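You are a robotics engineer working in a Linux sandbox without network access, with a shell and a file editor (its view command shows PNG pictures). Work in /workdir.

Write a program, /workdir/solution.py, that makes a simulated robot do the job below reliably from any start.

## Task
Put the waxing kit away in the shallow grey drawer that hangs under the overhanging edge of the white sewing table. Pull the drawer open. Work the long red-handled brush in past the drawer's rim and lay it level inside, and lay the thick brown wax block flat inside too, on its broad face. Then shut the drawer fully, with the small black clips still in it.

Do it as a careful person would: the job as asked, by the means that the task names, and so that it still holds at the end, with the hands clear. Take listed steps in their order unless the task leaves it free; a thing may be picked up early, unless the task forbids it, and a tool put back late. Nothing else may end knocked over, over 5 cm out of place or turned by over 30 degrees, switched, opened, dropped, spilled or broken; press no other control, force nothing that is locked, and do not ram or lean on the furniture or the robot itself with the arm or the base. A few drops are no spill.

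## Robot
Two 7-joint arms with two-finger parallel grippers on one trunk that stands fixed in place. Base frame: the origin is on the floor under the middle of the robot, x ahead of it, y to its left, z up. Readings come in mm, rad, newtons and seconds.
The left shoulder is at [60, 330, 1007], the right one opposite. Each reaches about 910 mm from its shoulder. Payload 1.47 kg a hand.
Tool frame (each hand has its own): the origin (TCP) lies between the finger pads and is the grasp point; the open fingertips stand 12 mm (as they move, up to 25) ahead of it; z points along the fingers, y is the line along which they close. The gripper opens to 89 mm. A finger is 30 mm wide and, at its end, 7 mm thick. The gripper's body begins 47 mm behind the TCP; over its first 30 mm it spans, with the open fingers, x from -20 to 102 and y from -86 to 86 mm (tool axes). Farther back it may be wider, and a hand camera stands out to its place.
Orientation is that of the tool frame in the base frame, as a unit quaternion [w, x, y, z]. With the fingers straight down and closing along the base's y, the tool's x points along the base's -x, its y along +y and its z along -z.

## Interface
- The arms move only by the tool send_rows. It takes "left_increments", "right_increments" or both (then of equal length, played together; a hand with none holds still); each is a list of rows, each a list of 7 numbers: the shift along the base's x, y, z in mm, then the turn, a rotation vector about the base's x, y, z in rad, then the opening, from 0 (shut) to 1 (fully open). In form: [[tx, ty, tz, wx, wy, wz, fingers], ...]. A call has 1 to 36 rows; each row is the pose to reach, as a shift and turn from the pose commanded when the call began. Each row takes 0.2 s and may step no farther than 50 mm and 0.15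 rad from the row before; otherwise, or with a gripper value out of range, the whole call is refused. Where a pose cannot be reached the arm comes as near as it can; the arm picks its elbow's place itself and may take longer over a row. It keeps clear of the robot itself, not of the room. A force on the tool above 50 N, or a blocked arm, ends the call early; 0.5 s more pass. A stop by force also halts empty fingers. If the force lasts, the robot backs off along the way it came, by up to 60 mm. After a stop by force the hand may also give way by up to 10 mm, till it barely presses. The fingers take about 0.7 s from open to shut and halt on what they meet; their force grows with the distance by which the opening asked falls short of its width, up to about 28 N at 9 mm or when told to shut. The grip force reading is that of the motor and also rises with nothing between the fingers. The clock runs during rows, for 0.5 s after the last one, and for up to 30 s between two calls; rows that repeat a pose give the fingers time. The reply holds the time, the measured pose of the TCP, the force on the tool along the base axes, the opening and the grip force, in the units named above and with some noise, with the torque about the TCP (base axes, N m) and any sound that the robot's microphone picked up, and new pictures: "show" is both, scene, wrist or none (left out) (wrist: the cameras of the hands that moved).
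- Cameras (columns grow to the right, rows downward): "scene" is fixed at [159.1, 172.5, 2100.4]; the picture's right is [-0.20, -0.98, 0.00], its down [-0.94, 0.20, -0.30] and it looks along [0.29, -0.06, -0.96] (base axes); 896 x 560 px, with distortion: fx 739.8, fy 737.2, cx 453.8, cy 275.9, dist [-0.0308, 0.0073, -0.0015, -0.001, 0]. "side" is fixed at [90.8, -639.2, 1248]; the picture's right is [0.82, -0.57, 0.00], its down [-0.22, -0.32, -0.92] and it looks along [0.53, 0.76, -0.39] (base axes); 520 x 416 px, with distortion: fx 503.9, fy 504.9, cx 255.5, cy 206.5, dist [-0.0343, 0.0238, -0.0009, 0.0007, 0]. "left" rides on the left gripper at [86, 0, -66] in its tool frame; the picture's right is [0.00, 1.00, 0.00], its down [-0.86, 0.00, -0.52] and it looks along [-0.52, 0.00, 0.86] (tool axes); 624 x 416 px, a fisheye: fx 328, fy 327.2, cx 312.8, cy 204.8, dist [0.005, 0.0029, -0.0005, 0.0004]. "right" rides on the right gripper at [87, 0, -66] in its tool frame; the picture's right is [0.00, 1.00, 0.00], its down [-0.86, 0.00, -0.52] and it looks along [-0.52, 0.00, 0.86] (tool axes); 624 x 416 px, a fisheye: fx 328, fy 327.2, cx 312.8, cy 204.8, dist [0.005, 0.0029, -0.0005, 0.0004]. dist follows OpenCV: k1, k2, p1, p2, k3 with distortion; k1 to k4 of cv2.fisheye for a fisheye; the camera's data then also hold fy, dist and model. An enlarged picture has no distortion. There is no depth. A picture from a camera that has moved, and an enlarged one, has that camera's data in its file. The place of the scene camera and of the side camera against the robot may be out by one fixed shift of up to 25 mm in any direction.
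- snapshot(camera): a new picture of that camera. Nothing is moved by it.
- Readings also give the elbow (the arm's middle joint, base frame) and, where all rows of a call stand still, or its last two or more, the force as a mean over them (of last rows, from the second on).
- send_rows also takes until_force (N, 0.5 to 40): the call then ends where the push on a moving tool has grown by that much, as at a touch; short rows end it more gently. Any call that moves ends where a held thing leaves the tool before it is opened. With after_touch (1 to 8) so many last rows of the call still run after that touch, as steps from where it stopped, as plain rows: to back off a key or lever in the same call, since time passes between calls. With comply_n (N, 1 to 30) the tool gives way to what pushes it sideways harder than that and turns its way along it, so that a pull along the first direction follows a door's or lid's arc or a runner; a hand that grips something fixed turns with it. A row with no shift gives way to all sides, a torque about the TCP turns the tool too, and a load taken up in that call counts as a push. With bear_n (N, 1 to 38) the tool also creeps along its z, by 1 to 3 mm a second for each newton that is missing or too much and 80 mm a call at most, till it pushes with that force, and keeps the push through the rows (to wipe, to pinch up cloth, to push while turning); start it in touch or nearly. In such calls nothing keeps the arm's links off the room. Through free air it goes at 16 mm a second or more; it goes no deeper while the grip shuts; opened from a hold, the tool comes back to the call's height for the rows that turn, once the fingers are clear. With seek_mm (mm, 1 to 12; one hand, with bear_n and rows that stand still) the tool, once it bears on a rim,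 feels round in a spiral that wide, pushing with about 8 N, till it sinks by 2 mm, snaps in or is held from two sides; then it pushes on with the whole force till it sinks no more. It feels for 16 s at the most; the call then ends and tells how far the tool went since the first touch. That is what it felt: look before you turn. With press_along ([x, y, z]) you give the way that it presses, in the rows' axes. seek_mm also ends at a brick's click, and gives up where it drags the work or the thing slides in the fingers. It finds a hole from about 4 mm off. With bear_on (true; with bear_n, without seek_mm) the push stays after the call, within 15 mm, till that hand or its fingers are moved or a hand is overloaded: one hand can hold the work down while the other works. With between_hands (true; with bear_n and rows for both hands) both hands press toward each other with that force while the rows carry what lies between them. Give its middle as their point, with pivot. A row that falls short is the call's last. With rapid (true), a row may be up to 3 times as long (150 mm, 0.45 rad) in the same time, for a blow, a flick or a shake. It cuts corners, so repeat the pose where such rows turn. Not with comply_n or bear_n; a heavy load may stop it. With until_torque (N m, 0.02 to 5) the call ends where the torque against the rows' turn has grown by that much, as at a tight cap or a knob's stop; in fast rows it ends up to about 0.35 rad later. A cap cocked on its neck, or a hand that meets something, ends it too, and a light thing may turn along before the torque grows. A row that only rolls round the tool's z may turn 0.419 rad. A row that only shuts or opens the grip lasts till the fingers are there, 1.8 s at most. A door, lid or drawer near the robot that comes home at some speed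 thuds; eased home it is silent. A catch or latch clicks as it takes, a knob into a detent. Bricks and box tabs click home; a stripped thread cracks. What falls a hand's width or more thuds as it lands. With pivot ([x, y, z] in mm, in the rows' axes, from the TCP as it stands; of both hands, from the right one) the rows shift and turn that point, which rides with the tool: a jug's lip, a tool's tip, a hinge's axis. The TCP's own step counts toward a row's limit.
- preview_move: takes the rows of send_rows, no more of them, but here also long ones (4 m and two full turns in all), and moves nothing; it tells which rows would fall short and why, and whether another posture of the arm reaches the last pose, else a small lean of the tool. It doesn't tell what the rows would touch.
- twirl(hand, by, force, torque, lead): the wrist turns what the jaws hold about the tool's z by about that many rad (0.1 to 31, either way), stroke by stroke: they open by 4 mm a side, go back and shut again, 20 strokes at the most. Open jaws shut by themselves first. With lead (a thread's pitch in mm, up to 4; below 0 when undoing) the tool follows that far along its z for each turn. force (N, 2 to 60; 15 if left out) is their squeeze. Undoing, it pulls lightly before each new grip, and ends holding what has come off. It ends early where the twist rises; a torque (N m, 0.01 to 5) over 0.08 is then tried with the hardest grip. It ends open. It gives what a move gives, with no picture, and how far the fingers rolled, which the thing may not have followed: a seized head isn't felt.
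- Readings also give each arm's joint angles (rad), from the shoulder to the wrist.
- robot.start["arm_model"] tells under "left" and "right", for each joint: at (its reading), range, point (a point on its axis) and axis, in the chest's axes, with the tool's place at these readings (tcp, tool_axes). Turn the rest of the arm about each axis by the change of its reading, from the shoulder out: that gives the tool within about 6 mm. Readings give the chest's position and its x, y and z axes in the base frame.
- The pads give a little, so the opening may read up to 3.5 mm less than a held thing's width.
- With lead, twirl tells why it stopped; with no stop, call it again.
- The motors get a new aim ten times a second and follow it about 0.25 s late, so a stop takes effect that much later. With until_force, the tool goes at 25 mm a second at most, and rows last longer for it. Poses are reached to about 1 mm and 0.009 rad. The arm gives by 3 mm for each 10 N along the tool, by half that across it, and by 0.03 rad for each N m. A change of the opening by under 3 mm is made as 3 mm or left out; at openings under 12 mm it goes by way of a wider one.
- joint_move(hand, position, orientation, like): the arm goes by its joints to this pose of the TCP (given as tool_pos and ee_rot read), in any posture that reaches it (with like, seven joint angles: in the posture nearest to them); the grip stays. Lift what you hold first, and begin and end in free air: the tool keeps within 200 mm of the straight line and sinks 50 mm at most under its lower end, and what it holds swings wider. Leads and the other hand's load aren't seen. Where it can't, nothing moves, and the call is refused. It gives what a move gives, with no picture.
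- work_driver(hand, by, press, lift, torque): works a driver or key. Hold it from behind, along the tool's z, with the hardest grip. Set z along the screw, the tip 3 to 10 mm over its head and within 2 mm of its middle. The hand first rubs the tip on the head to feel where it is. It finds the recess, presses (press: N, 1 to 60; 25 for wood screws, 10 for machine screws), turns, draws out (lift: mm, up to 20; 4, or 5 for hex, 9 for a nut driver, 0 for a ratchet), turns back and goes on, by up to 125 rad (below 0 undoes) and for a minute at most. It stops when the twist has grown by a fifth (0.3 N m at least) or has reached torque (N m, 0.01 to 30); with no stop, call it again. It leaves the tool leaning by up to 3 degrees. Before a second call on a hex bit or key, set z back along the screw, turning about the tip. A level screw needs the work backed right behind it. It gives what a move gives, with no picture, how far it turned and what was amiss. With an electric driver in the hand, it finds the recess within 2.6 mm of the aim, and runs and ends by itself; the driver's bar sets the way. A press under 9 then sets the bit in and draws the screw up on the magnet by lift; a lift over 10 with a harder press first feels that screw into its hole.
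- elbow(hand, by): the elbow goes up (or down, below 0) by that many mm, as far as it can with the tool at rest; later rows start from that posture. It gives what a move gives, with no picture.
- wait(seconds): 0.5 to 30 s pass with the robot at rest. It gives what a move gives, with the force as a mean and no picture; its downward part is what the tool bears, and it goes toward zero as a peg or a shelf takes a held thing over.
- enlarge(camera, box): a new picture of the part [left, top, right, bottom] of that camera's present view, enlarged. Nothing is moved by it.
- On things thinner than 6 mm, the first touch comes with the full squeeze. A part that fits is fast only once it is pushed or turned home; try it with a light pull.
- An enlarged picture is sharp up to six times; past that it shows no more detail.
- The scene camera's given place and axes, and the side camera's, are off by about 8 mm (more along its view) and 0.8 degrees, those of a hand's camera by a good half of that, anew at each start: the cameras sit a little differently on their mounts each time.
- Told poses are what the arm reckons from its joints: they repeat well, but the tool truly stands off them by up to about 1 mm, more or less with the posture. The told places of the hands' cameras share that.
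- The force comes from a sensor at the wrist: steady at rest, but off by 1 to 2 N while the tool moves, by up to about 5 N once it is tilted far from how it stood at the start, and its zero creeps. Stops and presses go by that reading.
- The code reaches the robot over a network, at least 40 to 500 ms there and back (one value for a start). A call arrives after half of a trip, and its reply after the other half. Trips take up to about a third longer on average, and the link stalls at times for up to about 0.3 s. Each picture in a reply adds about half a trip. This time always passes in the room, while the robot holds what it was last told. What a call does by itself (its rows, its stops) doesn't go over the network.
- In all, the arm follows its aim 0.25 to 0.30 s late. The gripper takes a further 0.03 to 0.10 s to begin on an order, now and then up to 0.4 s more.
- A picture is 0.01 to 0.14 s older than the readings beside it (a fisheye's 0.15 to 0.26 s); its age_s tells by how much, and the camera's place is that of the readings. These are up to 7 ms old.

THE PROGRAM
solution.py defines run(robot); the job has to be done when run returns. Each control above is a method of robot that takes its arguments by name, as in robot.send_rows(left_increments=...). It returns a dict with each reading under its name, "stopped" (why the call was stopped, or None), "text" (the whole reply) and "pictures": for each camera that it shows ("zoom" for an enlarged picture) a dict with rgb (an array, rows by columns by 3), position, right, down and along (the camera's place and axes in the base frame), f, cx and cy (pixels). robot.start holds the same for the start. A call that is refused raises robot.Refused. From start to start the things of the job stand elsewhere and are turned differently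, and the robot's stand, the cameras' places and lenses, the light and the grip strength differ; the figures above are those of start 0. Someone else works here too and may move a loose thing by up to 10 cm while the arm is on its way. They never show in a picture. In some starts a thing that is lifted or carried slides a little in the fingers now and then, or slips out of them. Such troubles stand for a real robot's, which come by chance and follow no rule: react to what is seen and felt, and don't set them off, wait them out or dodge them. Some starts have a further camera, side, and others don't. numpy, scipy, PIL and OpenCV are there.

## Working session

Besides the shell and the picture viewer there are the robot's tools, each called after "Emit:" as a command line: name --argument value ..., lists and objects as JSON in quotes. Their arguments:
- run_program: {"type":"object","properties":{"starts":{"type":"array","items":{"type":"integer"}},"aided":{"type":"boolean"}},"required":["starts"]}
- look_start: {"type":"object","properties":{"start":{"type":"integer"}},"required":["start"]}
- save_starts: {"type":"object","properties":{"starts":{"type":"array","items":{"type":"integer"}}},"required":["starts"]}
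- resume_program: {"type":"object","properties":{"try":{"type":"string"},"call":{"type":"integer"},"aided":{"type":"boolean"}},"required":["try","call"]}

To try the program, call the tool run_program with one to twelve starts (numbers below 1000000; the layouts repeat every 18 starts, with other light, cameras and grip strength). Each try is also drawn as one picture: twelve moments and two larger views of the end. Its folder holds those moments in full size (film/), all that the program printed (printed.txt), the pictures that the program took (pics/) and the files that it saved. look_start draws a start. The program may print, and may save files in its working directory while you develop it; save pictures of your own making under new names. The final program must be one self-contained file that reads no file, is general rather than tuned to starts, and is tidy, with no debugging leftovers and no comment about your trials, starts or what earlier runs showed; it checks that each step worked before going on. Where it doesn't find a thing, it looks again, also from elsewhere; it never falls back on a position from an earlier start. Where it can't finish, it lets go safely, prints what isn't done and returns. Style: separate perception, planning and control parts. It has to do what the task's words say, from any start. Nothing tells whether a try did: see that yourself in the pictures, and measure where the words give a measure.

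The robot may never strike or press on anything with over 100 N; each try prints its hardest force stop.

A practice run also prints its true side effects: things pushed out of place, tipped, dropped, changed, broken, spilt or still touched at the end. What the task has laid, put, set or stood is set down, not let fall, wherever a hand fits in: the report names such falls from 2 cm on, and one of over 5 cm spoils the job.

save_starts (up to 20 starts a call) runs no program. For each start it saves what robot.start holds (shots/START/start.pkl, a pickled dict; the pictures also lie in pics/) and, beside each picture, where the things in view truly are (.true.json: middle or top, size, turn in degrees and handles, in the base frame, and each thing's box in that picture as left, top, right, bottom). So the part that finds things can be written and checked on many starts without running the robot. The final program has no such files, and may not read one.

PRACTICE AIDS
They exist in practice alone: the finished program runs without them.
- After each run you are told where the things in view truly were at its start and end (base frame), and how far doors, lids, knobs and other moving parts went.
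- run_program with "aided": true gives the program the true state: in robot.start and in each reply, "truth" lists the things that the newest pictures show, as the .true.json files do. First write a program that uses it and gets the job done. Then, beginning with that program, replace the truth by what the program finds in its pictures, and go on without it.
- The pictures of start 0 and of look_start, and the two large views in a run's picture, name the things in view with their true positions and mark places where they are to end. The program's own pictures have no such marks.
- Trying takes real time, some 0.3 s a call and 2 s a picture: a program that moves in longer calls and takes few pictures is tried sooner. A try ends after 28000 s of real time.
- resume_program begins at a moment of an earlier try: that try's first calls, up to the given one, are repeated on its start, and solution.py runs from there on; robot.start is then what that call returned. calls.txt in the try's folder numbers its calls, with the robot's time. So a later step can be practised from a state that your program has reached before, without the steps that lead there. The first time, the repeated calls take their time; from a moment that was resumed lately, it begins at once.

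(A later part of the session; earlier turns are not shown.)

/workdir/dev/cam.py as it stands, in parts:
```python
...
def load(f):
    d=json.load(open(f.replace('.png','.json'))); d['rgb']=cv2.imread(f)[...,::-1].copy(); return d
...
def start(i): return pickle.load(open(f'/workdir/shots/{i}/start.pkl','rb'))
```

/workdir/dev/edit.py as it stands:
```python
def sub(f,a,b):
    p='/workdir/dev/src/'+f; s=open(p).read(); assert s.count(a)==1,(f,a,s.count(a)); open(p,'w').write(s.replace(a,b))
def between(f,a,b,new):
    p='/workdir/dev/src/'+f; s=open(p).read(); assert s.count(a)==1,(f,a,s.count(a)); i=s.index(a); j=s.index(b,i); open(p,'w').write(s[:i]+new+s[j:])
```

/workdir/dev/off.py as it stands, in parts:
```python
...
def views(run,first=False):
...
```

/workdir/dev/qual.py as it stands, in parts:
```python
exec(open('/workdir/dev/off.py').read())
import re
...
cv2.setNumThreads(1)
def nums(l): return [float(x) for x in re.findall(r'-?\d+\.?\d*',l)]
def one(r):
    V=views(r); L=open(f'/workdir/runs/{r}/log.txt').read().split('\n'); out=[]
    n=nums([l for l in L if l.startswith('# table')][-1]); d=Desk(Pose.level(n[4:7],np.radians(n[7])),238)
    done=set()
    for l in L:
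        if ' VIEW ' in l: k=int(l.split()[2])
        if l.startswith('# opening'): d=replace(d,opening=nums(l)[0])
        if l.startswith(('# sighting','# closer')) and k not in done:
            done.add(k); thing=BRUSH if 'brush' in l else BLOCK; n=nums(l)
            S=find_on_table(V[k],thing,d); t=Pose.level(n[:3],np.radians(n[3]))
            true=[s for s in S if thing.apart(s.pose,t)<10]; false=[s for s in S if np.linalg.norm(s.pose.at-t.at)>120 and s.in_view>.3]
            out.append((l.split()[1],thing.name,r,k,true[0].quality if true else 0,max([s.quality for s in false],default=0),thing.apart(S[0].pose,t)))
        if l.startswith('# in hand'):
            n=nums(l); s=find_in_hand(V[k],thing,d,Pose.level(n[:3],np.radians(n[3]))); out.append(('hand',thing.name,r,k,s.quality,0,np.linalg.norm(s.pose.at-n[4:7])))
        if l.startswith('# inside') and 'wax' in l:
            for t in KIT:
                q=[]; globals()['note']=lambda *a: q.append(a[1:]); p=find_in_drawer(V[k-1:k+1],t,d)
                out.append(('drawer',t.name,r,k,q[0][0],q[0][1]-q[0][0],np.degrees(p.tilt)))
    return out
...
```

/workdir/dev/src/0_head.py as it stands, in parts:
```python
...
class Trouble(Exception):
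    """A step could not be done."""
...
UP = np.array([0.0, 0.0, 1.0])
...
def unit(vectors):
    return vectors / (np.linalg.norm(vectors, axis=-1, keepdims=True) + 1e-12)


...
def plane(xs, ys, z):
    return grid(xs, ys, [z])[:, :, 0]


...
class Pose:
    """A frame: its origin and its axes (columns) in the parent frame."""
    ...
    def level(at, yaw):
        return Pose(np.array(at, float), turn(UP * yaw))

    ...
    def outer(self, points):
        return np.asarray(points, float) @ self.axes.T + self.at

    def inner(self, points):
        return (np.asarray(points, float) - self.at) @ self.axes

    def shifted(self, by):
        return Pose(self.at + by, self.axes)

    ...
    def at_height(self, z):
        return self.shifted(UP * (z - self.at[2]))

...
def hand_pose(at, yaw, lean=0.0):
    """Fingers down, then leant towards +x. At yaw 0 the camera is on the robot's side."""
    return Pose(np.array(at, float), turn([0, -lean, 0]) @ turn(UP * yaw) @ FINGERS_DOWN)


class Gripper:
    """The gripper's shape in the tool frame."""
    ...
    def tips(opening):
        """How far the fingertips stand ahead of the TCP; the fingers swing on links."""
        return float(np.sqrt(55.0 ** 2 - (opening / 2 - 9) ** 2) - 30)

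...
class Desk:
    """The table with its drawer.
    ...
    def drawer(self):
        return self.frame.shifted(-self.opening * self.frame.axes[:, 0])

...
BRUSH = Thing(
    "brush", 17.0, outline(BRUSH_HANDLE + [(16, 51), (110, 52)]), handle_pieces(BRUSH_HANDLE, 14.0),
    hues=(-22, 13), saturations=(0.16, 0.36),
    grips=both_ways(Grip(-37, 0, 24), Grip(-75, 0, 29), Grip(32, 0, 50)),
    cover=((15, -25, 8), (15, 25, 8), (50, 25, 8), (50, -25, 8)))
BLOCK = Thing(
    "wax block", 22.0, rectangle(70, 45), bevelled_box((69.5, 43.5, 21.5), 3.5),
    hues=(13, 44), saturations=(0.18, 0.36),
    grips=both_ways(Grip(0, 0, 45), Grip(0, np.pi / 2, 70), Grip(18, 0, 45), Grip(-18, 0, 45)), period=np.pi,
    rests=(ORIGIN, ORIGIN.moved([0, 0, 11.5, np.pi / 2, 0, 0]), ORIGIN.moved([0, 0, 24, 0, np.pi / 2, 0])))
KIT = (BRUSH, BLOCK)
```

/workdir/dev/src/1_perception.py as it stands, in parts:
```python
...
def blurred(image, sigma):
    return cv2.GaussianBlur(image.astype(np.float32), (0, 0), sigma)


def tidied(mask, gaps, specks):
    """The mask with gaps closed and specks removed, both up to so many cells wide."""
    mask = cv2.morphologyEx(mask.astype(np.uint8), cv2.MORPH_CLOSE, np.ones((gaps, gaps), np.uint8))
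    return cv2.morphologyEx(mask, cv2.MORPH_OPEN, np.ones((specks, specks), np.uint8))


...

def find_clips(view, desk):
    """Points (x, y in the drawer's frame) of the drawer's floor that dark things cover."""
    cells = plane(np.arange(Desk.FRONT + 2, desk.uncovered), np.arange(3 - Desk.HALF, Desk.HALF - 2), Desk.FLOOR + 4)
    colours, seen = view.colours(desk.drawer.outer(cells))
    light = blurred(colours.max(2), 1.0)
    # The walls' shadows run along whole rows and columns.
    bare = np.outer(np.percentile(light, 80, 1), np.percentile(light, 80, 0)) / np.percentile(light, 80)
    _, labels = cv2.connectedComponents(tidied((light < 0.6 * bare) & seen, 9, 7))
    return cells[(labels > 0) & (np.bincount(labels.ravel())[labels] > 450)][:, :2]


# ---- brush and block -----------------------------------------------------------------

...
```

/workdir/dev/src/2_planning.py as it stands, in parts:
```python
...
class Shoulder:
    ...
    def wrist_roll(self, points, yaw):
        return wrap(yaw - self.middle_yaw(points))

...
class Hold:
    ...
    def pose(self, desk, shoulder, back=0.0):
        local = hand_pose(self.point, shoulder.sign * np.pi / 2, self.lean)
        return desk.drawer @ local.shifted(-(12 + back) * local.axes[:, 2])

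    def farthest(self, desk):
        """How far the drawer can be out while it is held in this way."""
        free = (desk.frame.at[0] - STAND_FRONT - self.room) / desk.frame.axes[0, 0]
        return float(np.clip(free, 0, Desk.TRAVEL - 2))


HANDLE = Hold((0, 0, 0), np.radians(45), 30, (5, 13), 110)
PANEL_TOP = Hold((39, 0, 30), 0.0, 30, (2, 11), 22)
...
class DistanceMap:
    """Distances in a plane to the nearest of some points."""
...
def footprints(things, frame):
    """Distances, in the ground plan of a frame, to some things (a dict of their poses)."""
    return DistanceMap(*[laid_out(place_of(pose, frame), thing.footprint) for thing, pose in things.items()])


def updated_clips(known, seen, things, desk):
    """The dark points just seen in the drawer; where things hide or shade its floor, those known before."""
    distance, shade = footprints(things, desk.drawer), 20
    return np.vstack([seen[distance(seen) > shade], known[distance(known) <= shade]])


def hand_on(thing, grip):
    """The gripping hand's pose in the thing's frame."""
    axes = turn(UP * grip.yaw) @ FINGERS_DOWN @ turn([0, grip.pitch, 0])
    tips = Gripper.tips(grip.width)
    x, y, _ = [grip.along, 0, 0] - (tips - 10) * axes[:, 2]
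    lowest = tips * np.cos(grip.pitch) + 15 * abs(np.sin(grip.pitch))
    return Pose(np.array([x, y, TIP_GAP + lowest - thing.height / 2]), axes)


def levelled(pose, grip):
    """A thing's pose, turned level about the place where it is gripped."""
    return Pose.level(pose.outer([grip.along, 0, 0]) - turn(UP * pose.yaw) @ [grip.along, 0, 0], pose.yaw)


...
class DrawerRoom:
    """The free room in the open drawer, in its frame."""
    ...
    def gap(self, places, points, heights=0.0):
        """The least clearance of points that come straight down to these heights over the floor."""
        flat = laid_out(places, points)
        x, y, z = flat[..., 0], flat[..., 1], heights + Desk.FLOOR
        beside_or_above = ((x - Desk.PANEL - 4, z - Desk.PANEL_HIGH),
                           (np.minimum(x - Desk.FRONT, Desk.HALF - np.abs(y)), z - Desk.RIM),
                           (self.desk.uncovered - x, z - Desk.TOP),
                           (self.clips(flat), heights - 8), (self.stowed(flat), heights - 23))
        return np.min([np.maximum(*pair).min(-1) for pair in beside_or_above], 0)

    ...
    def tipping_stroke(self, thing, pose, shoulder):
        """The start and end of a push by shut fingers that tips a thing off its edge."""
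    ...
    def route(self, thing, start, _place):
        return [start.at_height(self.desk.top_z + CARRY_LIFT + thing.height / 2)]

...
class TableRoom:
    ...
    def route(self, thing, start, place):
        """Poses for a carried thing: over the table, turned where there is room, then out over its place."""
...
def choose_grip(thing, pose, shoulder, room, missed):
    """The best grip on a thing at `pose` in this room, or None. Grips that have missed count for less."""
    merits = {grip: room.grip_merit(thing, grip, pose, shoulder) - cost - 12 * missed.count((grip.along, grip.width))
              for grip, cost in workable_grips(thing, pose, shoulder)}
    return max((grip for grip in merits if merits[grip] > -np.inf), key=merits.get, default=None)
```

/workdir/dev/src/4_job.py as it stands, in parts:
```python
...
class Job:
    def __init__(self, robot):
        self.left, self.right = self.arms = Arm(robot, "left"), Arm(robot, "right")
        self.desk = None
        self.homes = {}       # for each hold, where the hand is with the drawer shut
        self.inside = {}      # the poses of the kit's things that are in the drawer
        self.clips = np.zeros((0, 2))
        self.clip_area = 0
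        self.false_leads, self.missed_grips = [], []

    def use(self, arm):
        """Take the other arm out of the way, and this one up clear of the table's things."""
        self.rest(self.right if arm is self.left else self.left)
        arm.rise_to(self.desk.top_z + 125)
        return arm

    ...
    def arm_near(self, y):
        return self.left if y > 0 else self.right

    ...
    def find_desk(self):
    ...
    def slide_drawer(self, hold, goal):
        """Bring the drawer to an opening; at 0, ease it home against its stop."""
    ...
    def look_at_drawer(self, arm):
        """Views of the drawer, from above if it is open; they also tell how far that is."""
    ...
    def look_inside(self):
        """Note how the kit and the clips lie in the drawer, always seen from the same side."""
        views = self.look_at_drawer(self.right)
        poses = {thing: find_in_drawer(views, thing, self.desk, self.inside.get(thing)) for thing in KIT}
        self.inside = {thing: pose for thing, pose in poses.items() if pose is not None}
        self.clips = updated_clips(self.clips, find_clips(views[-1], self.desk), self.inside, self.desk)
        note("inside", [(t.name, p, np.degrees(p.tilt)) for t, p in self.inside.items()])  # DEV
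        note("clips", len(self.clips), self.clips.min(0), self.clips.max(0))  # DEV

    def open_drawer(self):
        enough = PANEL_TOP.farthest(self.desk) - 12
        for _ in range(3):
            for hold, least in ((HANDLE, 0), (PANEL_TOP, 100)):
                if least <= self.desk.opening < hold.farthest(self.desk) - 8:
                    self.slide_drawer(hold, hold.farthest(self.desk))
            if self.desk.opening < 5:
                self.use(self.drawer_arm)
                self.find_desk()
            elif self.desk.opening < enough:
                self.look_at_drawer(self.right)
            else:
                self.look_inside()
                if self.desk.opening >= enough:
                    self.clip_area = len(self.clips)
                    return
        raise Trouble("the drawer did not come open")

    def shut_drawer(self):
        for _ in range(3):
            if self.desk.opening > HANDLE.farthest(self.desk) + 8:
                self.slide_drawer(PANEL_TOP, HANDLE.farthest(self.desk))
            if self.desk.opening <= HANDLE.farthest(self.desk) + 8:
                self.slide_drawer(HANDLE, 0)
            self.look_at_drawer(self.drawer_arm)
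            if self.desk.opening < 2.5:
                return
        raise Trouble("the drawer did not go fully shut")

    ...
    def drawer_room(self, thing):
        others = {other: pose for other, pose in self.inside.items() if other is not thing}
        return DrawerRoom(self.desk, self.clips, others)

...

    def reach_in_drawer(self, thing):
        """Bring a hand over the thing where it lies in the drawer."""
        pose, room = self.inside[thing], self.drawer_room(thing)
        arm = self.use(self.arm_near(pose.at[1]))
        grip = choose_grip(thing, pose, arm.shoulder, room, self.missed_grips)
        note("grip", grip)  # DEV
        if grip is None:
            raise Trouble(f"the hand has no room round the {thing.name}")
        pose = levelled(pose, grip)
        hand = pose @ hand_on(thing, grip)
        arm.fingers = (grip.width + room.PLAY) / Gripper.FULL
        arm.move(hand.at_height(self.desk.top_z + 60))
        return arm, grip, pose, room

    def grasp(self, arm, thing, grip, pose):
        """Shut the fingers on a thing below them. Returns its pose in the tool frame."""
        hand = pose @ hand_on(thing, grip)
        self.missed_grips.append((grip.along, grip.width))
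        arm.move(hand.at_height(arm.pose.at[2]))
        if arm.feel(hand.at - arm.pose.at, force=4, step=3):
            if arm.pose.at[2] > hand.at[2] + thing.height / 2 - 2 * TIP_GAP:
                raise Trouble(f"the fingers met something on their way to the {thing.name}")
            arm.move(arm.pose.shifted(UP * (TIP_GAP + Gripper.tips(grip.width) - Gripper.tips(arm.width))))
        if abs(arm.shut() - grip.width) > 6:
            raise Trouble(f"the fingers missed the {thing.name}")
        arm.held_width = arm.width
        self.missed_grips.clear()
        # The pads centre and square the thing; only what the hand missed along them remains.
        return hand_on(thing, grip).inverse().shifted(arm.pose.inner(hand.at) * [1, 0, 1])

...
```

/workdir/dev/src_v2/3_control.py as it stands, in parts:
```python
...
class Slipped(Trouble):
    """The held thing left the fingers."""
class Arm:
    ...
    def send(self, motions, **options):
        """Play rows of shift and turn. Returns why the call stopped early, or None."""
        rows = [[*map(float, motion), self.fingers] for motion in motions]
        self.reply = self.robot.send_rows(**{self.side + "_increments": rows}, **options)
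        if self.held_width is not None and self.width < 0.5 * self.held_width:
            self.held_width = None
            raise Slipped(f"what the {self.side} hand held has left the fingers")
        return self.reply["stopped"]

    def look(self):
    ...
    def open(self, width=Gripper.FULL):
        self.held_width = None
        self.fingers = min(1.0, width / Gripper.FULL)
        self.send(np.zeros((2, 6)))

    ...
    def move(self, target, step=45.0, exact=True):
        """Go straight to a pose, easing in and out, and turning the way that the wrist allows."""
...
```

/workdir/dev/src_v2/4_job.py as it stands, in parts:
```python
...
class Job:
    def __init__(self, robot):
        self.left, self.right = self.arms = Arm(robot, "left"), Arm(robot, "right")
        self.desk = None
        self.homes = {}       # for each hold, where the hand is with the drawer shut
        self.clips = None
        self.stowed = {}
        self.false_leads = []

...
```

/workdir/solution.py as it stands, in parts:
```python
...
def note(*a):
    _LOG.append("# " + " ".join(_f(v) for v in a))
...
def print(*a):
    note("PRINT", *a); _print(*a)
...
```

Emit:
run_program --starts '[6,24,42]' --aided true

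```text
start 6: the program ran to its end; ended at 488 s after 164 calls; force stops 0; side effects: none; picture: runs/017_start6/film.png
truly, at the start (base frame, mm): sewing table drawer middle [660.0, -100.0, 727.0], slid to 0.0 (shut 0.0, open 240.0); paint brush middle [616.0, -391.0, 828.0], turned 76.0 degrees; leather wax block middle [627.0, 210.0, 831.0], turned -20.0 degrees; rubber stamp middle [720.0, -50.0, 859.0], turned -90.0 degrees; draw cord job card middle [702.0, -283.0, 820.0], turned -84.0 degrees; ink pad middle [725.0, -150.0, 828.0], turned -90.0 degrees
truly, at the end (base frame, mm): sewing table drawer middle [421.0, -100.0, 727.0], slid to 238.3 (shut 0.0, open 240.0); paint brush middle [367.0, -75.0, 720.0], turned -103.0 degrees; sewing table drawer floor top [427.0, -100.0, 711.0], turned -90.0 degrees; leather wax block middle [503.0, -21.0, 734.0], turned -90.0 degrees; ladder lock middle [417.0, -80.0, 715.0], turned -100.0 degrees; ladder lock middle [417.0, -122.0, 715.0], turned -83.0 degrees; ladder lock middle [417.0, -164.0, 715.0], turned -85.0 degrees; ladder lock middle [417.0, -206.0, 715.0], turned -91.0 degrees; rubber stamp middle [720.0, -50.0, 859.0], turned -90.0 degrees; ink pad middle [725.0, -150.0, 828.0], turned -90.0 degrees; draw cord job card middle [702.0, -283.0, 820.0], turned -84.0 degrees
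truly, parts that move: sewing table drawer slides from 0 (shut) to 240 (open) mm: 0 at the start, 0 to 238.3 on the way, 238.3 at the end; right buckle barb slides from 0 (shut) to 4 (open) mm: -0 at the start, -0 to -0 on the way, -0 at the end; digital scale tare button slides from 0 (shut) to 2 (open) mm: -0 at the start, -0 to -0 on the way, -0 at the end
Stopped, as the wax block could not be laid in the drawer. Not done: lay the wax block in it, check what is in it, shut the drawer

start 24: the program ran to its end; ended at 509 s after 172 calls; force stops 0; side effects: none; picture: runs/017_start24/film.png
truly, at the start (base frame, mm): sewing table drawer middle [660.0, -100.0, 727.0], slid to 0.0 (shut 0.0, open 240.0); paint brush middle [616.0, -391.0, 828.0], turned 76.0 degrees; leather wax block middle [627.0, 210.0, 831.0], turned -20.0 degrees; rubber stamp middle [720.0, -50.0, 859.0], turned -90.0 degrees
truly, at the end (base frame, mm): sewing table drawer middle [422.0, -100.0, 727.0], slid to 237.9 (shut 0.0, open 240.0); paint brush middle [368.0, -76.0, 720.0], turned -103.0 degrees; sewing table drawer floor top [427.0, -100.0, 711.0], turned -90.0 degrees; leather wax block middle [502.0, -22.0, 734.0], turned -92.0 degrees; ladder lock middle [417.0, -80.0, 715.0], turned -100.0 degrees; ladder lock middle [417.0, -122.0, 715.0], turned -83.0 degrees; ladder lock middle [417.0, -164.0, 715.0], turned -85.0 degrees; ladder lock middle [417.0, -206.0, 715.0], turned -91.0 degrees; rubber stamp middle [720.0, -50.0, 859.0], turned -90.0 degrees; ink pad middle [725.0, -150.0, 828.0], turned -90.0 degrees; draw cord job card middle [702.0, -283.0, 820.0], turned -84.0 degrees
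truly, parts that move: sewing table drawer slides from 0 (shut) to 240 (open) mm: 0 at the start, 0 to 237.9 on the way, 237.9 at the end; right buckle barb slides from 0 (shut) to 4 (open) mm: -0 at the start, -0 to -0 on the way, -0 at the end; digital scale tare button slides from 0 (shut) to 2 (open) mm: -0 at the start, -0 to -0 on the way, -0 at the end
Stopped, as the wax block could not be laid in the drawer. Not done: lay the wax block in it, check what is in it, shut the drawer

start 42: the program ran to its end; ended at 234 s after 83 calls; force stops 0; side effects: none; picture: runs/017_start42/film.png
truly, at the start (base frame, mm): sewing table drawer middle [660.0, -100.0, 727.0], slid to 0.0 (shut 0.0, open 240.0); paint brush middle [616.0, -391.0, 828.0], turned 76.0 degrees; leather wax block middle [627.0, 210.0, 831.0], turned -20.0 degrees; rubber stamp middle [720.0, -50.0, 859.0], turned -90.0 degrees; draw cord job card middle [702.0, -283.0, 820.0], turned -84.0 degrees; leather tab job card middle [725.0, -422.0, 820.0], turned -98.0 degrees; ink pad middle [725.0, -150.0, 828.0], turned -90.0 degrees
truly, at the end (base frame, mm): sewing table drawer middle [421.0, -100.0, 727.0], slid to 238.4 (shut 0.0, open 240.0); paint brush middle [368.0, -73.0, 720.0], turned -102.0 degrees; sewing table drawer floor top [427.0, -100.0, 711.0], turned -90.0 degrees; leather wax block middle [635.0, 225.0, 842.0], turned -23.0 degrees; leather tab middle [878.0, 222.0, 821.0], turned -83.0 degrees; leather tab middle [896.0, 139.0, 821.0], turned -94.0 degrees; rubber stamp middle [720.0, -50.0, 859.0], turned -90.0 degrees; leather tab middle [876.0, 65.0, 821.0], turned -87.0 degrees; leather tab middle [902.0, -19.0, 821.0], turned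 -99.0 degrees; ladder lock middle [417.0, -206.0, 715.0], turned -91.0 degrees; ink pad middle [725.0, -150.0, 828.0], turned -90.0 degrees; wound bobbin middle [1010.0, 141.0, 829.0], turned -90.0 degrees; ladder lock middle [417.0, -164.0, 715.0], turned -85.0 degrees; wound bobbin middle [1010.0, 98.0, 829.0], turned -90.0 degrees; leather tab job card middle [725.0, -422.0, 820.0], turned -98.0 degrees; draw cord job card middle [702.0, -283.0, 820.0], turned -84.0 degrees
truly, parts that move: sewing table drawer slides from 0 (shut) to 240 (open) mm: 0 at the start, 0 to 238.4 on the way, 238.4 at the end; digital scale tare button slides from 0 (shut) to 2 (open) mm: -0 at the start, -0 to -0 on the way, -0 at the end
Stopped, as the left arm was stopped: stopped in row 5 (left hand): the held thing left the tool; the commanded pose is now the measured one. Not done: lay the wax block in it, check what is in it, shut the drawer
```

```bash
cd /workdir && python3 dev/sum.py 017; grep -o "wax block <.*" <(grep "# inside" runs/017_*/log.txt)
```

```text
6 desk(0.2 0.5 0.0 @-0.1) o238-0.5 c5952 G(-37 0 w24 p0) h(0 2 2 t1 q0.93) m6 z1.2 o238-0.5 q0.86/0.88 c5890 G(0 0 w45 p0) o238-0.5 q0.86/0.87 q0.90/0.90 c5700 o238-0.5 q0.86/0.87 q0.91/0.90 c5856 o238-0.5 q0.86/0.88 q0.92/0.90 c5858 o238-0.5 q0.86/0.88 q0.91/0.90 c5856 o238-0.5 q0.86/0.88 q0.91/0.91 c5838 o238-0.5 q0.86/0.88 q0.91/0.90 c5816 o238-0.5 q0.86/0.88 q0.92/0.91 c5830 o238-0.5 q0.87/0.88 q0.91/0.91 c5831 o238-0.5 q0.86/0.88 q0.91/0.90 c5878 Stopped,as the wax block could not be laid in the drawer. Not done: lay the wax block in it,check what is in it,shut the drawer
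24 desk(-0.4 -1.5 -0.6 @-0.5) o238+1.5 c5541 G(-37 0 w24 p0) G(-37 0 w24 p0) h(0 2 2 t1 q0.95) m5 z1.1 o238+1.5 q0.88/0.91 c5630 G(0 0 w45 p0) o238+1.5 q0.89/0.91 q0.84/0.87 c5744 o238+1.5 q0.89/0.92 q0.83/0.88 c6249 o238+1.5 q0.89/0.91 q0.87/0.89 c6193 o238+1.5 q0.89/0.92 q0.86/0.89 c5987 o238+1.5 q0.89/0.92 q0.87/0.89 c5691 o238+1.5 q0.89/0.91 q0.88/0.90 c5920 o238+1.5 q0.89/0.92 q0.86/0.89 c5950 o238+2.0 q0.89/0.91 q0.87/0.89 c5988 o238+1.5 q0.89/0.91 q0.87/0.89 c5811 Stopped,as the wax block could not be laid in the drawer. Not done: lay the wax block in it,check what is in it,shut the drawer
42 desk(0.0 -1.1 0.1 @-0.2) o238-0.5 c6069 G(-37 0 w24 p0) h(0 1 1 t3 q0.91) m6 z1.6 o238-0.5 q0.88/0.90 c6016 G(0 0 w45 p0) Stopped,as the left arm was stopped: stopped in row 5 (left hand): the held thing left the tool; the commanded pose is now the measured one. Not done: lay the wax block in it,check what is in it,shut the drawer
wax block <457.3 -23.7 732.9 @88.8> 90.00))
wax block <491.2 -23.8 732.9 @88.1> 90.00))
wax block <502.2 -23.9 732.9 @87.9> 90.00))
wax block <502.3 -23.9 732.9 @88.0> 90.00))
wax block <502.7 -23.8 732.9 @87.3> 90.00))
wax block <502.8 -23.8 732.9 @87.4> 90.00))
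wax block <502.8 -23.8 732.9 @87.4> 90.00))
wax block <502.7 -24.0 732.9 @87.4> 90.00))
wax block <502.9 -23.8 732.9 @87.2> 90.00))
wax block <458.1 -22.6 733.5 @89.7> 90.00))
wax block <493.6 -22.7 733.5 @89.8> 90.00))
wax block <504.6 -22.7 733.5 @89.5> 90.00))
wax block <504.2 -22.8 733.5 @89.6> 90.00))
wax block <504.2 -22.5 733.5 @89.6> 90.00))
wax block <504.4 -22.7 733.5 @89.4> 90.00))
wax block <504.5 -22.8 733.5 @89.3> 90.00))
wax block <504.2 -22.7 733.5 @89.7> 90.00))
wax block <504.5 -22.8 733.5 @89.5> 90.00))
```

```bash
cd /workdir && cat > /tmp/t.py <<'E'
exec(open('/workdir/dev/edit.py').read())
H,PE,PL,C,J='0_head.py','1_perception.py','2_planning.py','3_control.py','4_job.py'
between(PL,"    def tipping_stroke(","    def route(self, thing, start, _place)",'''    def tipping_stroke(self, thing, pose, shoulder):
        """The start and end of a push by shut fingers that tips a thing off its edge.

        The push rises, as the pushed face does; a level one would only slide the thing along.
        """
        way = unit(pose.axes[:, 2] * [1, 1, 0])
        yaw = min(np.arctan2(way[1], way[0]) + [np.pi / 2, -np.pi / 2],
                  key=lambda yaw: abs(shoulder.wrist_roll(pose.at, yaw)))
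        upper_half = np.max(thing.footprint @ pose.axes[2, :2])
        over = hand_pose(pose.at + UP * (0.5 * upper_half + Gripper.tips(0)), yaw)
        strokes = [(over.shifted(-30 * side - 7 * UP), over.shifted(8 * side + 16 * UP)) for side in (way, -way)]

        def clearance(hand):
            skin = self.desk.drawer.inner(hand.outer(Gripper.skin(0)))
            return self.gap(np.zeros((1, 3)), skin, skin[:, 2] - Desk.FLOOR)[0]

        return max(strokes, key=lambda stroke: 10 * min(clearance(stroke[0]), 3) + clearance(stroke[1]))

''')
E
python3 /tmp/t.py; sed -i 's/PLACES\[int(arm.robot.start.*$/PLACES[int(arm.robot.start["pictures"]["scene"]["cx"]*10) % 3]/' dev/edge_test.py; dev/build.sh && cat dev/edge_test.py >> solution.py; python3 -c "
import pickle
for s in (6,24,42): print(int(pickle.load(open(f'shots/{s}/start.pkl','rb'))['pictures']['scene']['cx']*10)%3)"
```

```text
2
2
2
```

Emit:
run_program --starts '[6,24]' --aided true

```text
start 6: the program ran to its end; ended at 499 s after 156 calls; force stops 0; side effects: none; picture: runs/018_start6/film.png
truly, at the start (base frame, mm): sewing table drawer middle [660.0, -100.0, 727.0], slid to 0.0 (shut 0.0, open 240.0); paint brush middle [616.0, -391.0, 828.0], turned 76.0 degrees; leather wax block middle [627.0, 210.0, 831.0], turned -20.0 degrees; rubber stamp middle [720.0, -50.0, 859.0], turned -90.0 degrees; draw cord job card middle [702.0, -283.0, 820.0], turned -84.0 degrees; ink pad middle [725.0, -150.0, 828.0], turned -90.0 degrees
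truly, at the end (base frame, mm): sewing table drawer middle [660.0, -100.0, 727.0], slid to -0.0 (shut 0.0, open 240.0); paint brush middle [605.0, -73.0, 720.0], turned -103.0 degrees; leather wax block middle [696.0, -31.0, 723.0], turned 138.0 degrees; ink pad middle [725.0, -150.0, 828.0], turned -90.0 degrees; rubber stamp middle [720.0, -50.0, 859.0], turned -90.0 degrees; draw cord job card middle [702.0, -283.0, 820.0], turned -84.0 degrees; leather tab job card middle [725.0, -422.0, 820.0], turned -98.0 degrees
truly, parts that move: sewing table drawer slides from 0 (shut) to 240 (open) mm: 0 at the start, 0 to 238.4 on the way, -0 at the end; right buckle barb slides from 0 (shut) to 4 (open) mm: -0 at the start, -0 to -0 on the way, -0 at the end; digital scale tare button slides from 0 (shut) to 2 (open) mm: -0 at the start, -0 to -0 on the way, -0 at the end
Setback: the hand has no room round the wax block
Setback: the hand has no room round the wax block
Setback: the hand has no room round the wax block
Done

start 24: the program ran to its end; ended at 216 s after 74 calls; force stops 0; side effects: none; picture: runs/018_start24/film.png
truly, at the start (base frame, mm): sewing table drawer middle [660.0, -100.0, 727.0], slid to 0.0 (shut 0.0, open 240.0); paint brush middle [616.0, -391.0, 828.0], turned 76.0 degrees; leather wax block middle [627.0, 210.0, 831.0], turned -20.0 degrees; rubber stamp middle [720.0, -50.0, 859.0], turned -90.0 degrees
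truly, at the end (base frame, mm): sewing table drawer middle [422.0, -100.0, 727.0], slid to 237.8 (shut 0.0, open 240.0); paint brush middle [368.0, -73.0, 720.0], turned -103.0 degrees; sewing table drawer floor top [427.0, -100.0, 711.0], turned -90.0 degrees; leather wax block middle [629.0, 209.0, 831.0], turned -21.0 degrees; leather tab middle [878.0, 222.0, 821.0], turned -83.0 degrees; leather tab middle [896.0, 139.0, 821.0], turned -94.0 degrees; rubber stamp middle [720.0, -50.0, 859.0], turned -90.0 degrees; leather tab middle [876.0, 65.0, 821.0], turned -87.0 degrees; leather tab middle [902.0, -19.0, 821.0], turned -99.0 degrees; ladder lock middle [417.0, -206.0, 715.0], turned -91.0 degrees; wound bobbin middle [1010.0, 141.0, 829.0], turned -90.0 degrees; ink pad middle [725.0, -150.0, 828.0], turned -90.0 degrees; ladder lock middle [417.0, -164.0, 715.0], turned -85.0 degrees; wound bobbin middle [1010.0, 98.0, 829.0], turned -90.0 degrees; leather tab job card middle [725.0, -422.0, 820.0], turned -98.0 degrees; draw cord job card middle [702.0, -283.0, 820.0], turned -84.0 degrees
truly, parts that move: sewing table drawer slides from 0 (shut) to 240 (open) mm: 0 at the start, 0 to 237.8 on the way, 237.8 at the end; right buckle barb slides from 0 (shut) to 4 (open) mm: -0 at the start, -0 to -0 on the way, -0 at the end; digital scale tare button slides from 0 (shut) to 2 (open) mm: -0 at the start, -0 to -0 on the way, -0 at the end
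Stopped, as what the left hand held has left the fingers. Not done: lay the wax block in it, check what is in it, shut the drawer
```

```bash
cd /workdir && python3 dev/sum.py 018; grep -o "wax block <.*" <(grep "# inside" runs/018_*/log.txt)
```

```text
6 desk(0.0 0.3 0.0 @-0.2) o238-0.5 c5979 G(-37 0 w24 p0) G(-37 0 w24 p0) h(0 2 2 t2 q0.94) m6 z0.9 o238+0.0 q0.86/0.88 c5917 G(0 0 w45 p0) o238-0.5 q0.87/0.89 q0.92/0.93 c5122 o238-0.5 q0.87/0.89 q0.90/0.92 c5196 o238-0.5 q0.87/0.89 q0.87/0.93 c5936 None Setback: the hand has no room round the wax block o238-0.5 q0.87/0.88 q0.86/0.93 c5813 None Setback: the hand has no room round the wax block o238+0.5 q0.88/0.89 q0.87/0.93 c5907 None Setback: the hand has no room round the wax block o238-0.5 q0.85/0.88 q0.86/0.93 c5888 G(-18 0 w45 p0) h(0 -0 -10 t6 q0.91) m8 z13.5 o238-0.5 q0.87/0.89 q0.93/0.94 c5460 o0-1.5 Done
24 desk(-0.5 -2.5 0.2 @-0.5) o238+0.5 c5620 G(-37 0 w24 p0) h(0 1 1 t1 q0.91) m6 z1.1 o238+0.5 q0.90/0.91 c5631 G(0 0 w45 p0) Stopped,as what the left hand held has left the fingers. Not done: lay the wax block in it,check what is in it,shut the drawer
wax block <449.5 -16.8 733.5 @0.2> 90.00))
wax block <449.9 -24.9 733.5 @1.2> 90.00))
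wax block <454.8 -71.8 722.0 @6.7> 0.00))
wax block <454.7 -71.7 722.0 @6.3> 0.00))
wax block <454.9 -71.7 722.0 @6.4> 0.00))
wax block <454.5 -68.8 732.2 @3.0> 13.65))
wax block <458.2 -32.4 722.0 @138.0> 0.00))
```

```bash
cd /workdir && grep -A5 "733.5 @" runs/018_start6/log.txt | grep -v clips | sed 's/ q\[[^]]*\]//' | cut -c1-170; grep "VIEW 2[1-9]" runs/018_start6/log.txt | awk 'NR%2==1'
```

```text
# inside ((brush <367.2 -73.0 719.5 @-103.1> 0.00) (wax block <449.5 -16.8 733.5 @0.2> 90.00))
98 t306 cpu1.9 r n21 d[58,83,-115]  -> [449.6,12.8,880.5] F[-0.1,0.3,-0.2] w0.0   
99 t312  r n24 d[0,0,-118] {'until_force': 4} -> [449.5,13.0,761.9] F[-0.4,0.0,0.4] w0.0   
100 t316  r n15 d[0,-38,23] {'until_force': 6} -> [449.6,-25.0,784.8] F[-0.1,0.3,-0.3] w0.0   
101 t319  r n12 d[0,0,60] {'until_force': 8} -> [449.5,-25.0,845.2] F[-0.1,0.3,-0.1] w0.0   
--
# inside ((brush <367.4 -73.0 719.5 @-103.0> 0.00) (wax block <449.9 -24.9 733.5 @1.2> 90.00))
107 t339 cpu2.2 r n20 d[56,74,-115]  -> [448.3,4.6,880.2] F[-0.2,0.2,0.3] w0.0   
108 t345  r n24 d[1,0,-118] {'until_force': 4} -> [449.5,5.2,762.4] F[-0.4,0.4,0.0] w0.0   
109 t348  r n15 d[1,-38,23] {'until_force': 6} -> [450.6,-32.8,785.1] F[-0.1,0.3,0.2] w0.0   
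110 t352  r n12 d[0,0,60] {'until_force': 8} -> [450.7,-33.1,845.0] F[-0.1,0.2,-0.3] w0.0   
84 VIEW 21 brush[367,-73,720]@-103/0 block[632,223,842]@-21/90
97 VIEW 23 brush[367,-73,720]@-103/0 block[449,-15,734]@180/90
106 VIEW 25 brush[367,-73,720]@-103/0 block[449,-23,734]@-179/90
115 VIEW 27 brush[367,-73,720]@-103/0 block[454,-69,728]@-175/8
119 VIEW 29 brush[367,-73,720]@-103/0 block[454,-69,728]@-175/8
```

```bash
cd /workdir && cat > /tmp/t.py <<'E'
exec(open('/workdir/dev/edit.py').read())
H,PE,PL,C,J='0_head.py','1_perception.py','2_planning.py','3_control.py','4_job.py'
sub(PL,"over.shifted(8 * side + 16 * UP)","over.shifted(16 * side + 13 * UP)")
between(J,"    def reach_in_drawer(","    def grasp(",'''    def reach_in_drawer(self, thing):
        """Bring a hand over the thing in the drawer. Close to clips, it is taken higher up."""
        room = self.drawer_room(thing)
        arm = self.use(self.arm_near(self.inside[thing].at[1]))
        for higher in (0, CLIP_HEIGHT):
            pose = self.inside[thing].shifted(UP * higher)
            grip = choose_grip(thing, pose, arm.shoulder, room, self.missed_grips)
            note("grip", grip)  # DEV
            if grip:
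                pose = levelled(pose, grip)
                arm.fingers = (grip.width + room.PLAY) / Gripper.FULL
                arm.move((pose @ hand_on(thing, grip)).at_height(self.desk.top_z + 60))
                return arm, grip, pose, room
        raise Trouble(f"the hand has no room round the {thing.name}")

''')
sub(PL,"(self.clips(flat), heights - 8), (self.stowed(flat), heights - 23))","(self.clips(flat), heights - CLIP_HEIGHT),\n                           (self.stowed(flat), heights - BLOCK.height))")
sub(H,"KIT = (BRUSH, BLOCK)\n","KIT = (BRUSH, BLOCK)\nCLIP_HEIGHT = 8.0\n")
E
python3 /tmp/t.py; sed -i 's/PLACES\[int(arm.robot.start.*$/PLACES[int(self.desk.frame.at[1] < -100.5)]/' dev/edge_test.py; dev/build.sh && cat dev/edge_test.py >> solution.py
```

```text
(no output)
```

Emit:
run_program --starts '[6,24]' --aided true

```text
start 6: the program ran to its end; ended at 418 s after 130 calls; force stops 0; side effects: none; picture: runs/019_start6/film.png
truly, at the start (base frame, mm): sewing table drawer middle [660.0, -100.0, 727.0], slid to 0.0 (shut 0.0, open 240.0); paint brush middle [616.0, -391.0, 828.0], turned 76.0 degrees; leather wax block middle [627.0, 210.0, 831.0], turned -20.0 degrees; rubber stamp middle [720.0, -50.0, 859.0], turned -90.0 degrees; draw cord job card middle [702.0, -283.0, 820.0], turned -84.0 degrees; ink pad middle [725.0, -150.0, 828.0], turned -90.0 degrees
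truly, at the end (base frame, mm): sewing table drawer middle [660.0, -100.0, 727.0], slid to -0.0 (shut 0.0, open 240.0); paint brush middle [605.0, -75.0, 720.0], turned -103.0 degrees; leather wax block middle [682.0, -13.0, 723.0], turned -143.0 degrees; ink pad middle [725.0, -150.0, 828.0], turned -90.0 degrees; rubber stamp middle [720.0, -50.0, 859.0], turned -90.0 degrees; draw cord job card middle [702.0, -283.0, 820.0], turned -84.0 degrees; leather tab job card middle [725.0, -422.0, 820.0], turned -98.0 degrees
truly, parts that move: sewing table drawer slides from 0 (shut) to 240 (open) mm: 0 at the start, 0 to 238.4 on the way, -0 at the end; right buckle barb slides from 0 (shut) to 4 (open) mm: -0 at the start, -0 to -0 on the way, -0 at the end; digital scale tare button slides from 0 (shut) to 2 (open) mm: -0 at the start, -0 to -0 on the way, -0 at the end
Done

start 24: the program ran to its end; ended at 253 s after 84 calls; force stops 0; side effects: none; picture: runs/019_start24/film.png
truly, at the start (base frame, mm): sewing table drawer middle [660.0, -100.0, 727.0], slid to 0.0 (shut 0.0, open 240.0); paint brush middle [616.0, -391.0, 828.0], turned 76.0 degrees; leather wax block middle [627.0, 210.0, 831.0], turned -20.0 degrees; rubber stamp middle [720.0, -50.0, 859.0], turned -90.0 degrees
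truly, at the end (base frame, mm): sewing table drawer middle [421.0, -100.0, 727.0], slid to 238.2 (shut 0.0, open 240.0); paint brush middle [466.0, -74.0, 720.0], turned -73.0 degrees; sewing table drawer floor top [427.0, -100.0, 711.0], turned -90.0 degrees; leather wax block middle [632.0, 227.0, 842.0], turned -20.0 degrees; leather tab middle [878.0, 222.0, 821.0], turned -83.0 degrees; leather tab middle [896.0, 139.0, 821.0], turned -94.0 degrees; rubber stamp middle [720.0, -50.0, 859.0], turned -90.0 degrees; leather tab middle [876.0, 65.0, 821.0], turned -87.0 degrees; leather tab middle [902.0, -19.0, 821.0], turned -99.0 degrees; ladder lock middle [417.0, -206.0, 715.0], turned -91.0 degrees; ink pad middle [725.0, -150.0, 828.0], turned -90.0 degrees; wound bobbin middle [1010.0, 141.0, 829.0], turned -90.0 degrees; ladder lock middle [417.0, -164.0, 715.0], turned -85.0 degrees; wound bobbin middle [1010.0, 98.0, 829.0], turned -90.0 degrees; leather tab job card middle [725.0, -422.0, 820.0], turned -98.0 degrees; draw cord job card middle [702.0, -283.0, 820.0], turned -84.0 degrees
truly, parts that move: sewing table drawer slides from 0 (shut) to 240 (open) mm: 0 at the start, 0 to 238.2 on the way, 238.2 at the end; right buckle barb slides from 0 (shut) to 4 (open) mm: -0 at the start, -0 to -0 on the way, -0 at the end; digital scale tare button slides from 0 (shut) to 2 (open) mm: -0 at the start, -0 to -0 on the way, -0 at the end
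Stopped, as the left arm was stopped: stopped in row 5 (left hand): the held thing left the tool; the commanded pose is now the measured one. Not done: lay the wax block in it, check what is in it, shut the drawer
```

```bash
cd /workdir && python3 dev/sum.py 019; grep -o "wax block <.*" <(grep "# inside" runs/019_*/log.txt)
```

```text
6 desk(0.1 0.4 0.0 @-0.2) o238-0.5 c5957 G(-37 0 w24 p0) h(0 2 2 t0 q0.97) m6 z1.1 o238-0.5 q0.86/0.88 c5923 G(0 0 w45 p0) o238-0.5 q0.86/0.89 q0.86/0.90 c5739 o238-0.5 q0.87/0.88 q0.93/0.93 c5893 None G(0 270 w70 p0) h(-2 0 -7 t0 q0.92) m4 z8.5 o238+1.0 q0.86/0.87 q0.94/0.94 c5050 o0-1.0 Done
24 desk(-0.5 -2.1 -0.4 @-0.5) o238+2.0 c5515 G(-37 0 w24 p0) h(-1 2 -3 t11 q0.90) m7 z-0.0 o238+2.0 q0.90/0.91 c5680 G(0 0 w45 p0) Stopped,as the left arm was stopped: stopped in row 5 (left hand): the held thing left the tool; the commanded pose is now the measured one. Not done: lay the wax block in it,check what is in it,shut the drawer
wax block <459.2 -21.8 733.5 @89.8> 90.00))
wax block <503.3 -20.7 722.0 @90.9> 0.00))
wax block <444.2 -15.0 722.0 @-143.0> 0.00))
```

```bash
cd /workdir && cat > /tmp/t.py <<'E'
exec(open('/workdir/dev/edit.py').read())
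H,PE,PL,C,J='0_head.py','1_perception.py','2_planning.py','3_control.py','4_job.py'
sub(C,'''        if self.held_width is not None and self.width < 0.5 * self.held_width:
            self.held_width = None
            raise Slipped(f"what the {self.side} hand held has left the fingers")
        return self.reply["stopped"]
''','''        stopped = self.reply["stopped"]
        if self.held_width is not None and (self.width < 0.5 * self.held_width or "left the tool" in str(stopped)):
            self.held_width = None
            raise Slipped(f"what the {self.side} hand held has left the fingers")
        return stopped
''')
between(PE,"def find_clips(","# ---- brush and block",'''def find_clips(view, desk, covered):
    """Points (x, y in the drawer's frame) where dark things lie on the drawer's floor.

    `covered` tells of such points whether something else hides or shades them.
    """
    xs, ys = np.arange(Desk.FRONT + 2, desk.uncovered), np.arange(3 - Desk.HALF, Desk.HALF - 2)
    cells = plane(xs, ys, Desk.FLOOR + CLIP_HEIGHT / 2)
    colours, seen = view.colours(desk.drawer.outer(cells))
    seen &= ~covered(cells[..., :2])
    light = blurred(colours.max(2), 1.0)
    bare = np.percentile(light, 80)
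    for _ in range(4):
        # The walls' shadows run along whole rows and columns.
        filled = np.where(seen, light, bare)
        bare = np.outer(np.percentile(filled, 80, 1), np.percentile(filled, 80, 0)) / np.percentile(filled, 80)
        bare, last = 0.85 * bare, bare
    _, labels = cv2.connectedComponents(tidied(light < 0.6 * last, 9, 7))
    return cells[seen & (labels > 0) & (np.bincount(labels.ravel())[labels] > 450)][:, :2]


''')
E
python3 /tmp/t.py && cat > dev/clipcheck.py <<'E'
exec(open('/workdir/dev/off.py').read())
import re
from multiprocessing import Pool
def nums(l): return [float(x) for x in re.findall(r'-?\d+\.?\d*',l)]
def one(r):
    V=views(r); L=open(f'/workdir/runs/{r}/log.txt').read().split('\n')
    n=nums([l for l in L if l.startswith('# table')][-1]); d=Desk(Pose.level(n[4:7],np.radians(n[7])),238)
    known=np.zeros((0,2)); first=None; o=[]; old=[]
    for l in L:
        if ' VIEW ' in l: k=int(l.split()[2])
        if l.startswith('# opening'): d=replace(d,opening=nums(l)[0])
        if l.startswith('# clips'): old.append(nums(l)[0])
        if l.startswith('# inside'):
            things={t:Pose.level(nums(m[1])[:3],np.radians(nums(m[1])[3])) for t in KIT for m in [re.search(t.name+' <(.*?)>',l)] if m}
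            dist=footprints(things,d.drawer); cov=lambda p: dist(p)<=20
            known=np.vstack([find_clips(V[k],d,cov),known[cov(known)]])
            if first is None: first=known
            o.append((len(known)/len(first),int((DistanceMap(first)(known)>12).sum())))
    return '%s n%d/%d box%s old %.2f new %.2f..%.2f stray %d'%(r[1:3]+'/'+r[9:],len(first),old[0],np.r_[first.min(0),first.max(0)].astype(int).tolist(),min(old)/old[0],min(a for a,_ in o),max(a for a,_ in o),max(b for _,b in o))
R=sorted(os.path.basename(p) for a in sys.argv[1:] for p in glob.glob(f'/workdir/runs/{a}*'))
with Pool(4) as p: print('\n'.join(p.map(one,R)))
E
python3 dev/clipcheck.py 014 018_start6 019_start6 017_start24
```

```text
14/100 n6095/6099 box[132, -122, 173, 39] old 0.96 new 0.45..1.00 stray 824
14/101 n6092/6092 box[129, -127, 171, 36] old 0.96 new 0.96..1.14 stray 1146
14/102 n5847/5864 box[127, -124, 167, 37] old 1.00 new 0.99..1.00 stray 1631
14/103 n6188/6192 box[130, -127, 171, 35] old 0.94 new 0.97..1.07 stray 649
14/104 n5976/5989 box[128, -125, 169, 36] old 0.92 new 0.72..1.00 stray 42
14/105 n6185/6172 box[128, -128, 169, 38] old 0.99 new 0.88..1.00 stray 520
14/106 n5958/5942 box[128, -126, 169, 37] old 0.97 new 1.00..1.19 stray 2099
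14/107 n6142/6136 box[130, -124, 172, 39] old 0.95 new 0.76..1.00 stray 222
14/108 n6054/6042 box[129, -125, 171, 38] old 0.94 new 0.83..1.25 stray 2605
14/109 n5802/5802 box[129, -119, 170, 42] old 1.00 new 0.65..1.00 stray 264
14/110 n5862/5858 box[128, -122, 169, 39] old 1.00 new 0.72..1.10 stray 1389
14/111 n5987/5972 box[131, -125, 171, 38] old 0.94 new 0.75..1.06 stray 904
17/24 n5539/5541 box[127, -119, 169, 35] old 1.00 new 0.88..2.51 stray 8103
18/6 n5991/5979 box[129, -129, 170, 36] old 0.86 new 0.81..1.02 stray 407
19/6 n5944/5957 box[129, -129, 170, 35] old 0.85 new 0.73..1.09 stray 680
```

```bash
cd /workdir && cat > /tmp/t.py <<'E'
exec(open('/workdir/dev/edit.py').read())
H,PE,PL,C,J='0_head.py','1_perception.py','2_planning.py','3_control.py','4_job.py'
between(PE,"def find_clips(","# ---- brush and block",'''class ClipMap:
    """Where the dark clips lie on the drawer's floor, kept up from views taken from one place."""

    def __init__(self, view, desk):
        xs, ys = np.arange(Desk.FRONT + 2, desk.uncovered), np.arange(3 - Desk.HALF, Desk.HALF - 2)
        self.cells = plane(xs, ys, Desk.FLOOR + CLIP_HEIGHT / 2)
        light = self.light(view, desk)
        # The walls' shadows run along whole rows and columns.
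        self.bare = np.outer(np.percentile(light, 80, 1), np.percentile(light, 80, 0))
        self.dark = np.zeros(light.shape, bool)
        self.update(view, desk, covered=self.dark)
        self.first_area = self.dark.sum()

    @property
    def points(self):
        return self.cells[self.dark][:, :2]

    @property
    def all_there(self):
        return self.dark.sum() >= 0.8 * self.first_area

    def light(self, view, desk):
        return blurred(view.colours(desk.drawer.outer(self.cells))[0].max(2), 1.0) + 1

    def update(self, view, desk, covered):
        """Renew the map, except at the cells that something else hides or shades."""
        shade = self.light(view, desk) / self.bare
        dark = np.where(covered, self.dark, shade < 0.6 * np.percentile(shade[~covered], 80))
        _, labels = cv2.connectedComponents(tidied(dark, 9, 7))
        self.dark = (labels > 0) & (np.bincount(labels.ravel())[labels] > 450)


''')
between(PL,"def updated_clips(","def hand_on(","")
sub(J,'''        self.clips = np.zeros((0, 2))
        self.clip_area = 0
''','''        self.clips = None
''')
sub(J,"        self.clips = updated_clips(self.clips, find_clips(views[-1], self.desk), self.inside, self.desk)\n",
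"""        covered = footprints(self.inside, self.desk.drawer)(self.clips.cells) < 20
        self.clips.update(views[-1], self.desk, covered)
""")
sub(J,'''        note("clips", len(self.clips), self.clips.min(0), self.clips.max(0))  # DEV
''','''        note("clips", 100 * len(self.clips.points) / self.clips.first_area, self.clips.points.min(0), self.clips.points.max(0))  # DEV
''')
between(J,"    def open_drawer(","    def shut_drawer",'''    def open_drawer(self):
        for _ in range(3):
            for hold, least in ((HANDLE, 0), (PANEL_TOP, 100)):
                if least <= self.desk.opening < hold.farthest(self.desk) - 8:
                    self.slide_drawer(hold, hold.farthest(self.desk))
            if self.desk.opening < 5:
                self.use(self.drawer_arm)
                self.find_desk()
                continue
            view = self.look_at_drawer(self.right)[-1]
            if self.desk.opening > PANEL_TOP.farthest(self.desk) - 12:
                self.clips = ClipMap(view, self.desk)
                note("clips", len(self.clips.points), self.clips.points.min(0), self.clips.points.max(0))  # DEV
                return
        raise Trouble("the drawer did not come open")

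''')
sub(J,"DrawerRoom(self.desk, self.clips, others)","DrawerRoom(self.desk, self.clips.points, others)")
E
python3 /tmp/t.py && dev/build.sh && cat > dev/clipcheck.py <<'E'
exec(open('/workdir/dev/off.py').read())
import re
from multiprocessing import Pool
def nums(l): return [float(x) for x in re.findall(r'-?\d+\.?\d*',l)]
def one(r):
    V=views(r); L=open(f'/workdir/runs/{r}/log.txt').read().split('\n')
    n=nums([l for l in L if l.startswith('# table')][-1]); d=Desk(Pose.level(n[4:7],np.radians(n[7])),238)
    M=None; o=[]
    for l in L:
        if ' VIEW ' in l: k=int(l.split()[2])
        if l.startswith('# opening'):
            d=replace(d,opening=nums(l)[0])
            if M is None: M=ClipMap(V[k],d); first=M.points
        if l.startswith('# inside'):
            things={t:Pose.level(nums(m[1])[:3],np.radians(nums(m[1])[3])) for t in KIT for m in [re.search(t.name+' <(.*?)>',l)] if m}
            M.update(V[k],d,footprints(things,d.drawer)(M.cells)<20)
            o.append((len(M.points)/len(first),int((DistanceMap(first)(M.points)>12).sum())))
    return '%s n%d box%s %.2f..%.2f stray %d'%(r[1:3]+'/'+r[9:],len(first),np.r_[first.min(0),first.max(0)].astype(int).tolist(),min(a for a,_ in o),max(a for a,_ in o),max(b for _,b in o))
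R=sorted(os.path.basename(p) for a in sys.argv[1:] for p in glob.glob(f'/workdir/runs/{a}*'))
with Pool(4) as p: print('\n'.join(p.map(one,R)))
E
python3 dev/clipcheck.py 014 018_start6 019_start6 017_start24
```

```text
14/100 n6067 box[132, -122, 173, 39] 1.00..1.03 stray 0
14/101 n5951 box[130, -126, 170, 36] 1.00..1.01 stray 0
14/102 n5701 box[127, -123, 167, 36] 0.99..1.00 stray 0
14/103 n6128 box[130, -127, 171, 35] 0.99..1.00 stray 0
14/104 n5890 box[129, -125, 169, 36] 0.99..1.00 stray 0
14/105 n6077 box[128, -127, 169, 38] 0.99..1.00 stray 0
14/106 n5806 box[129, -125, 169, 36] 1.00..1.00 stray 0
14/107 n6053 box[131, -123, 171, 39] 0.99..1.00 stray 0
14/108 n5965 box[129, -124, 171, 38] 0.99..1.00 stray 0
14/109 n5690 box[129, -118, 170, 41] 1.00..1.07 stray 0
14/110 n5769 box[128, -122, 169, 39] 0.99..1.09 stray 574
14/111 n5893 box[131, -125, 171, 37] 0.99..1.00 stray 0
17/24 n5120 box[128, -119, 167, 34] 0.77..1.10 stray 472
18/6 n5815 box[131, -128, 169, 36] 0.98..1.02 stray 0
19/6 n5821 box[130, -128, 169, 35] 1.00..1.01 stray 0
```

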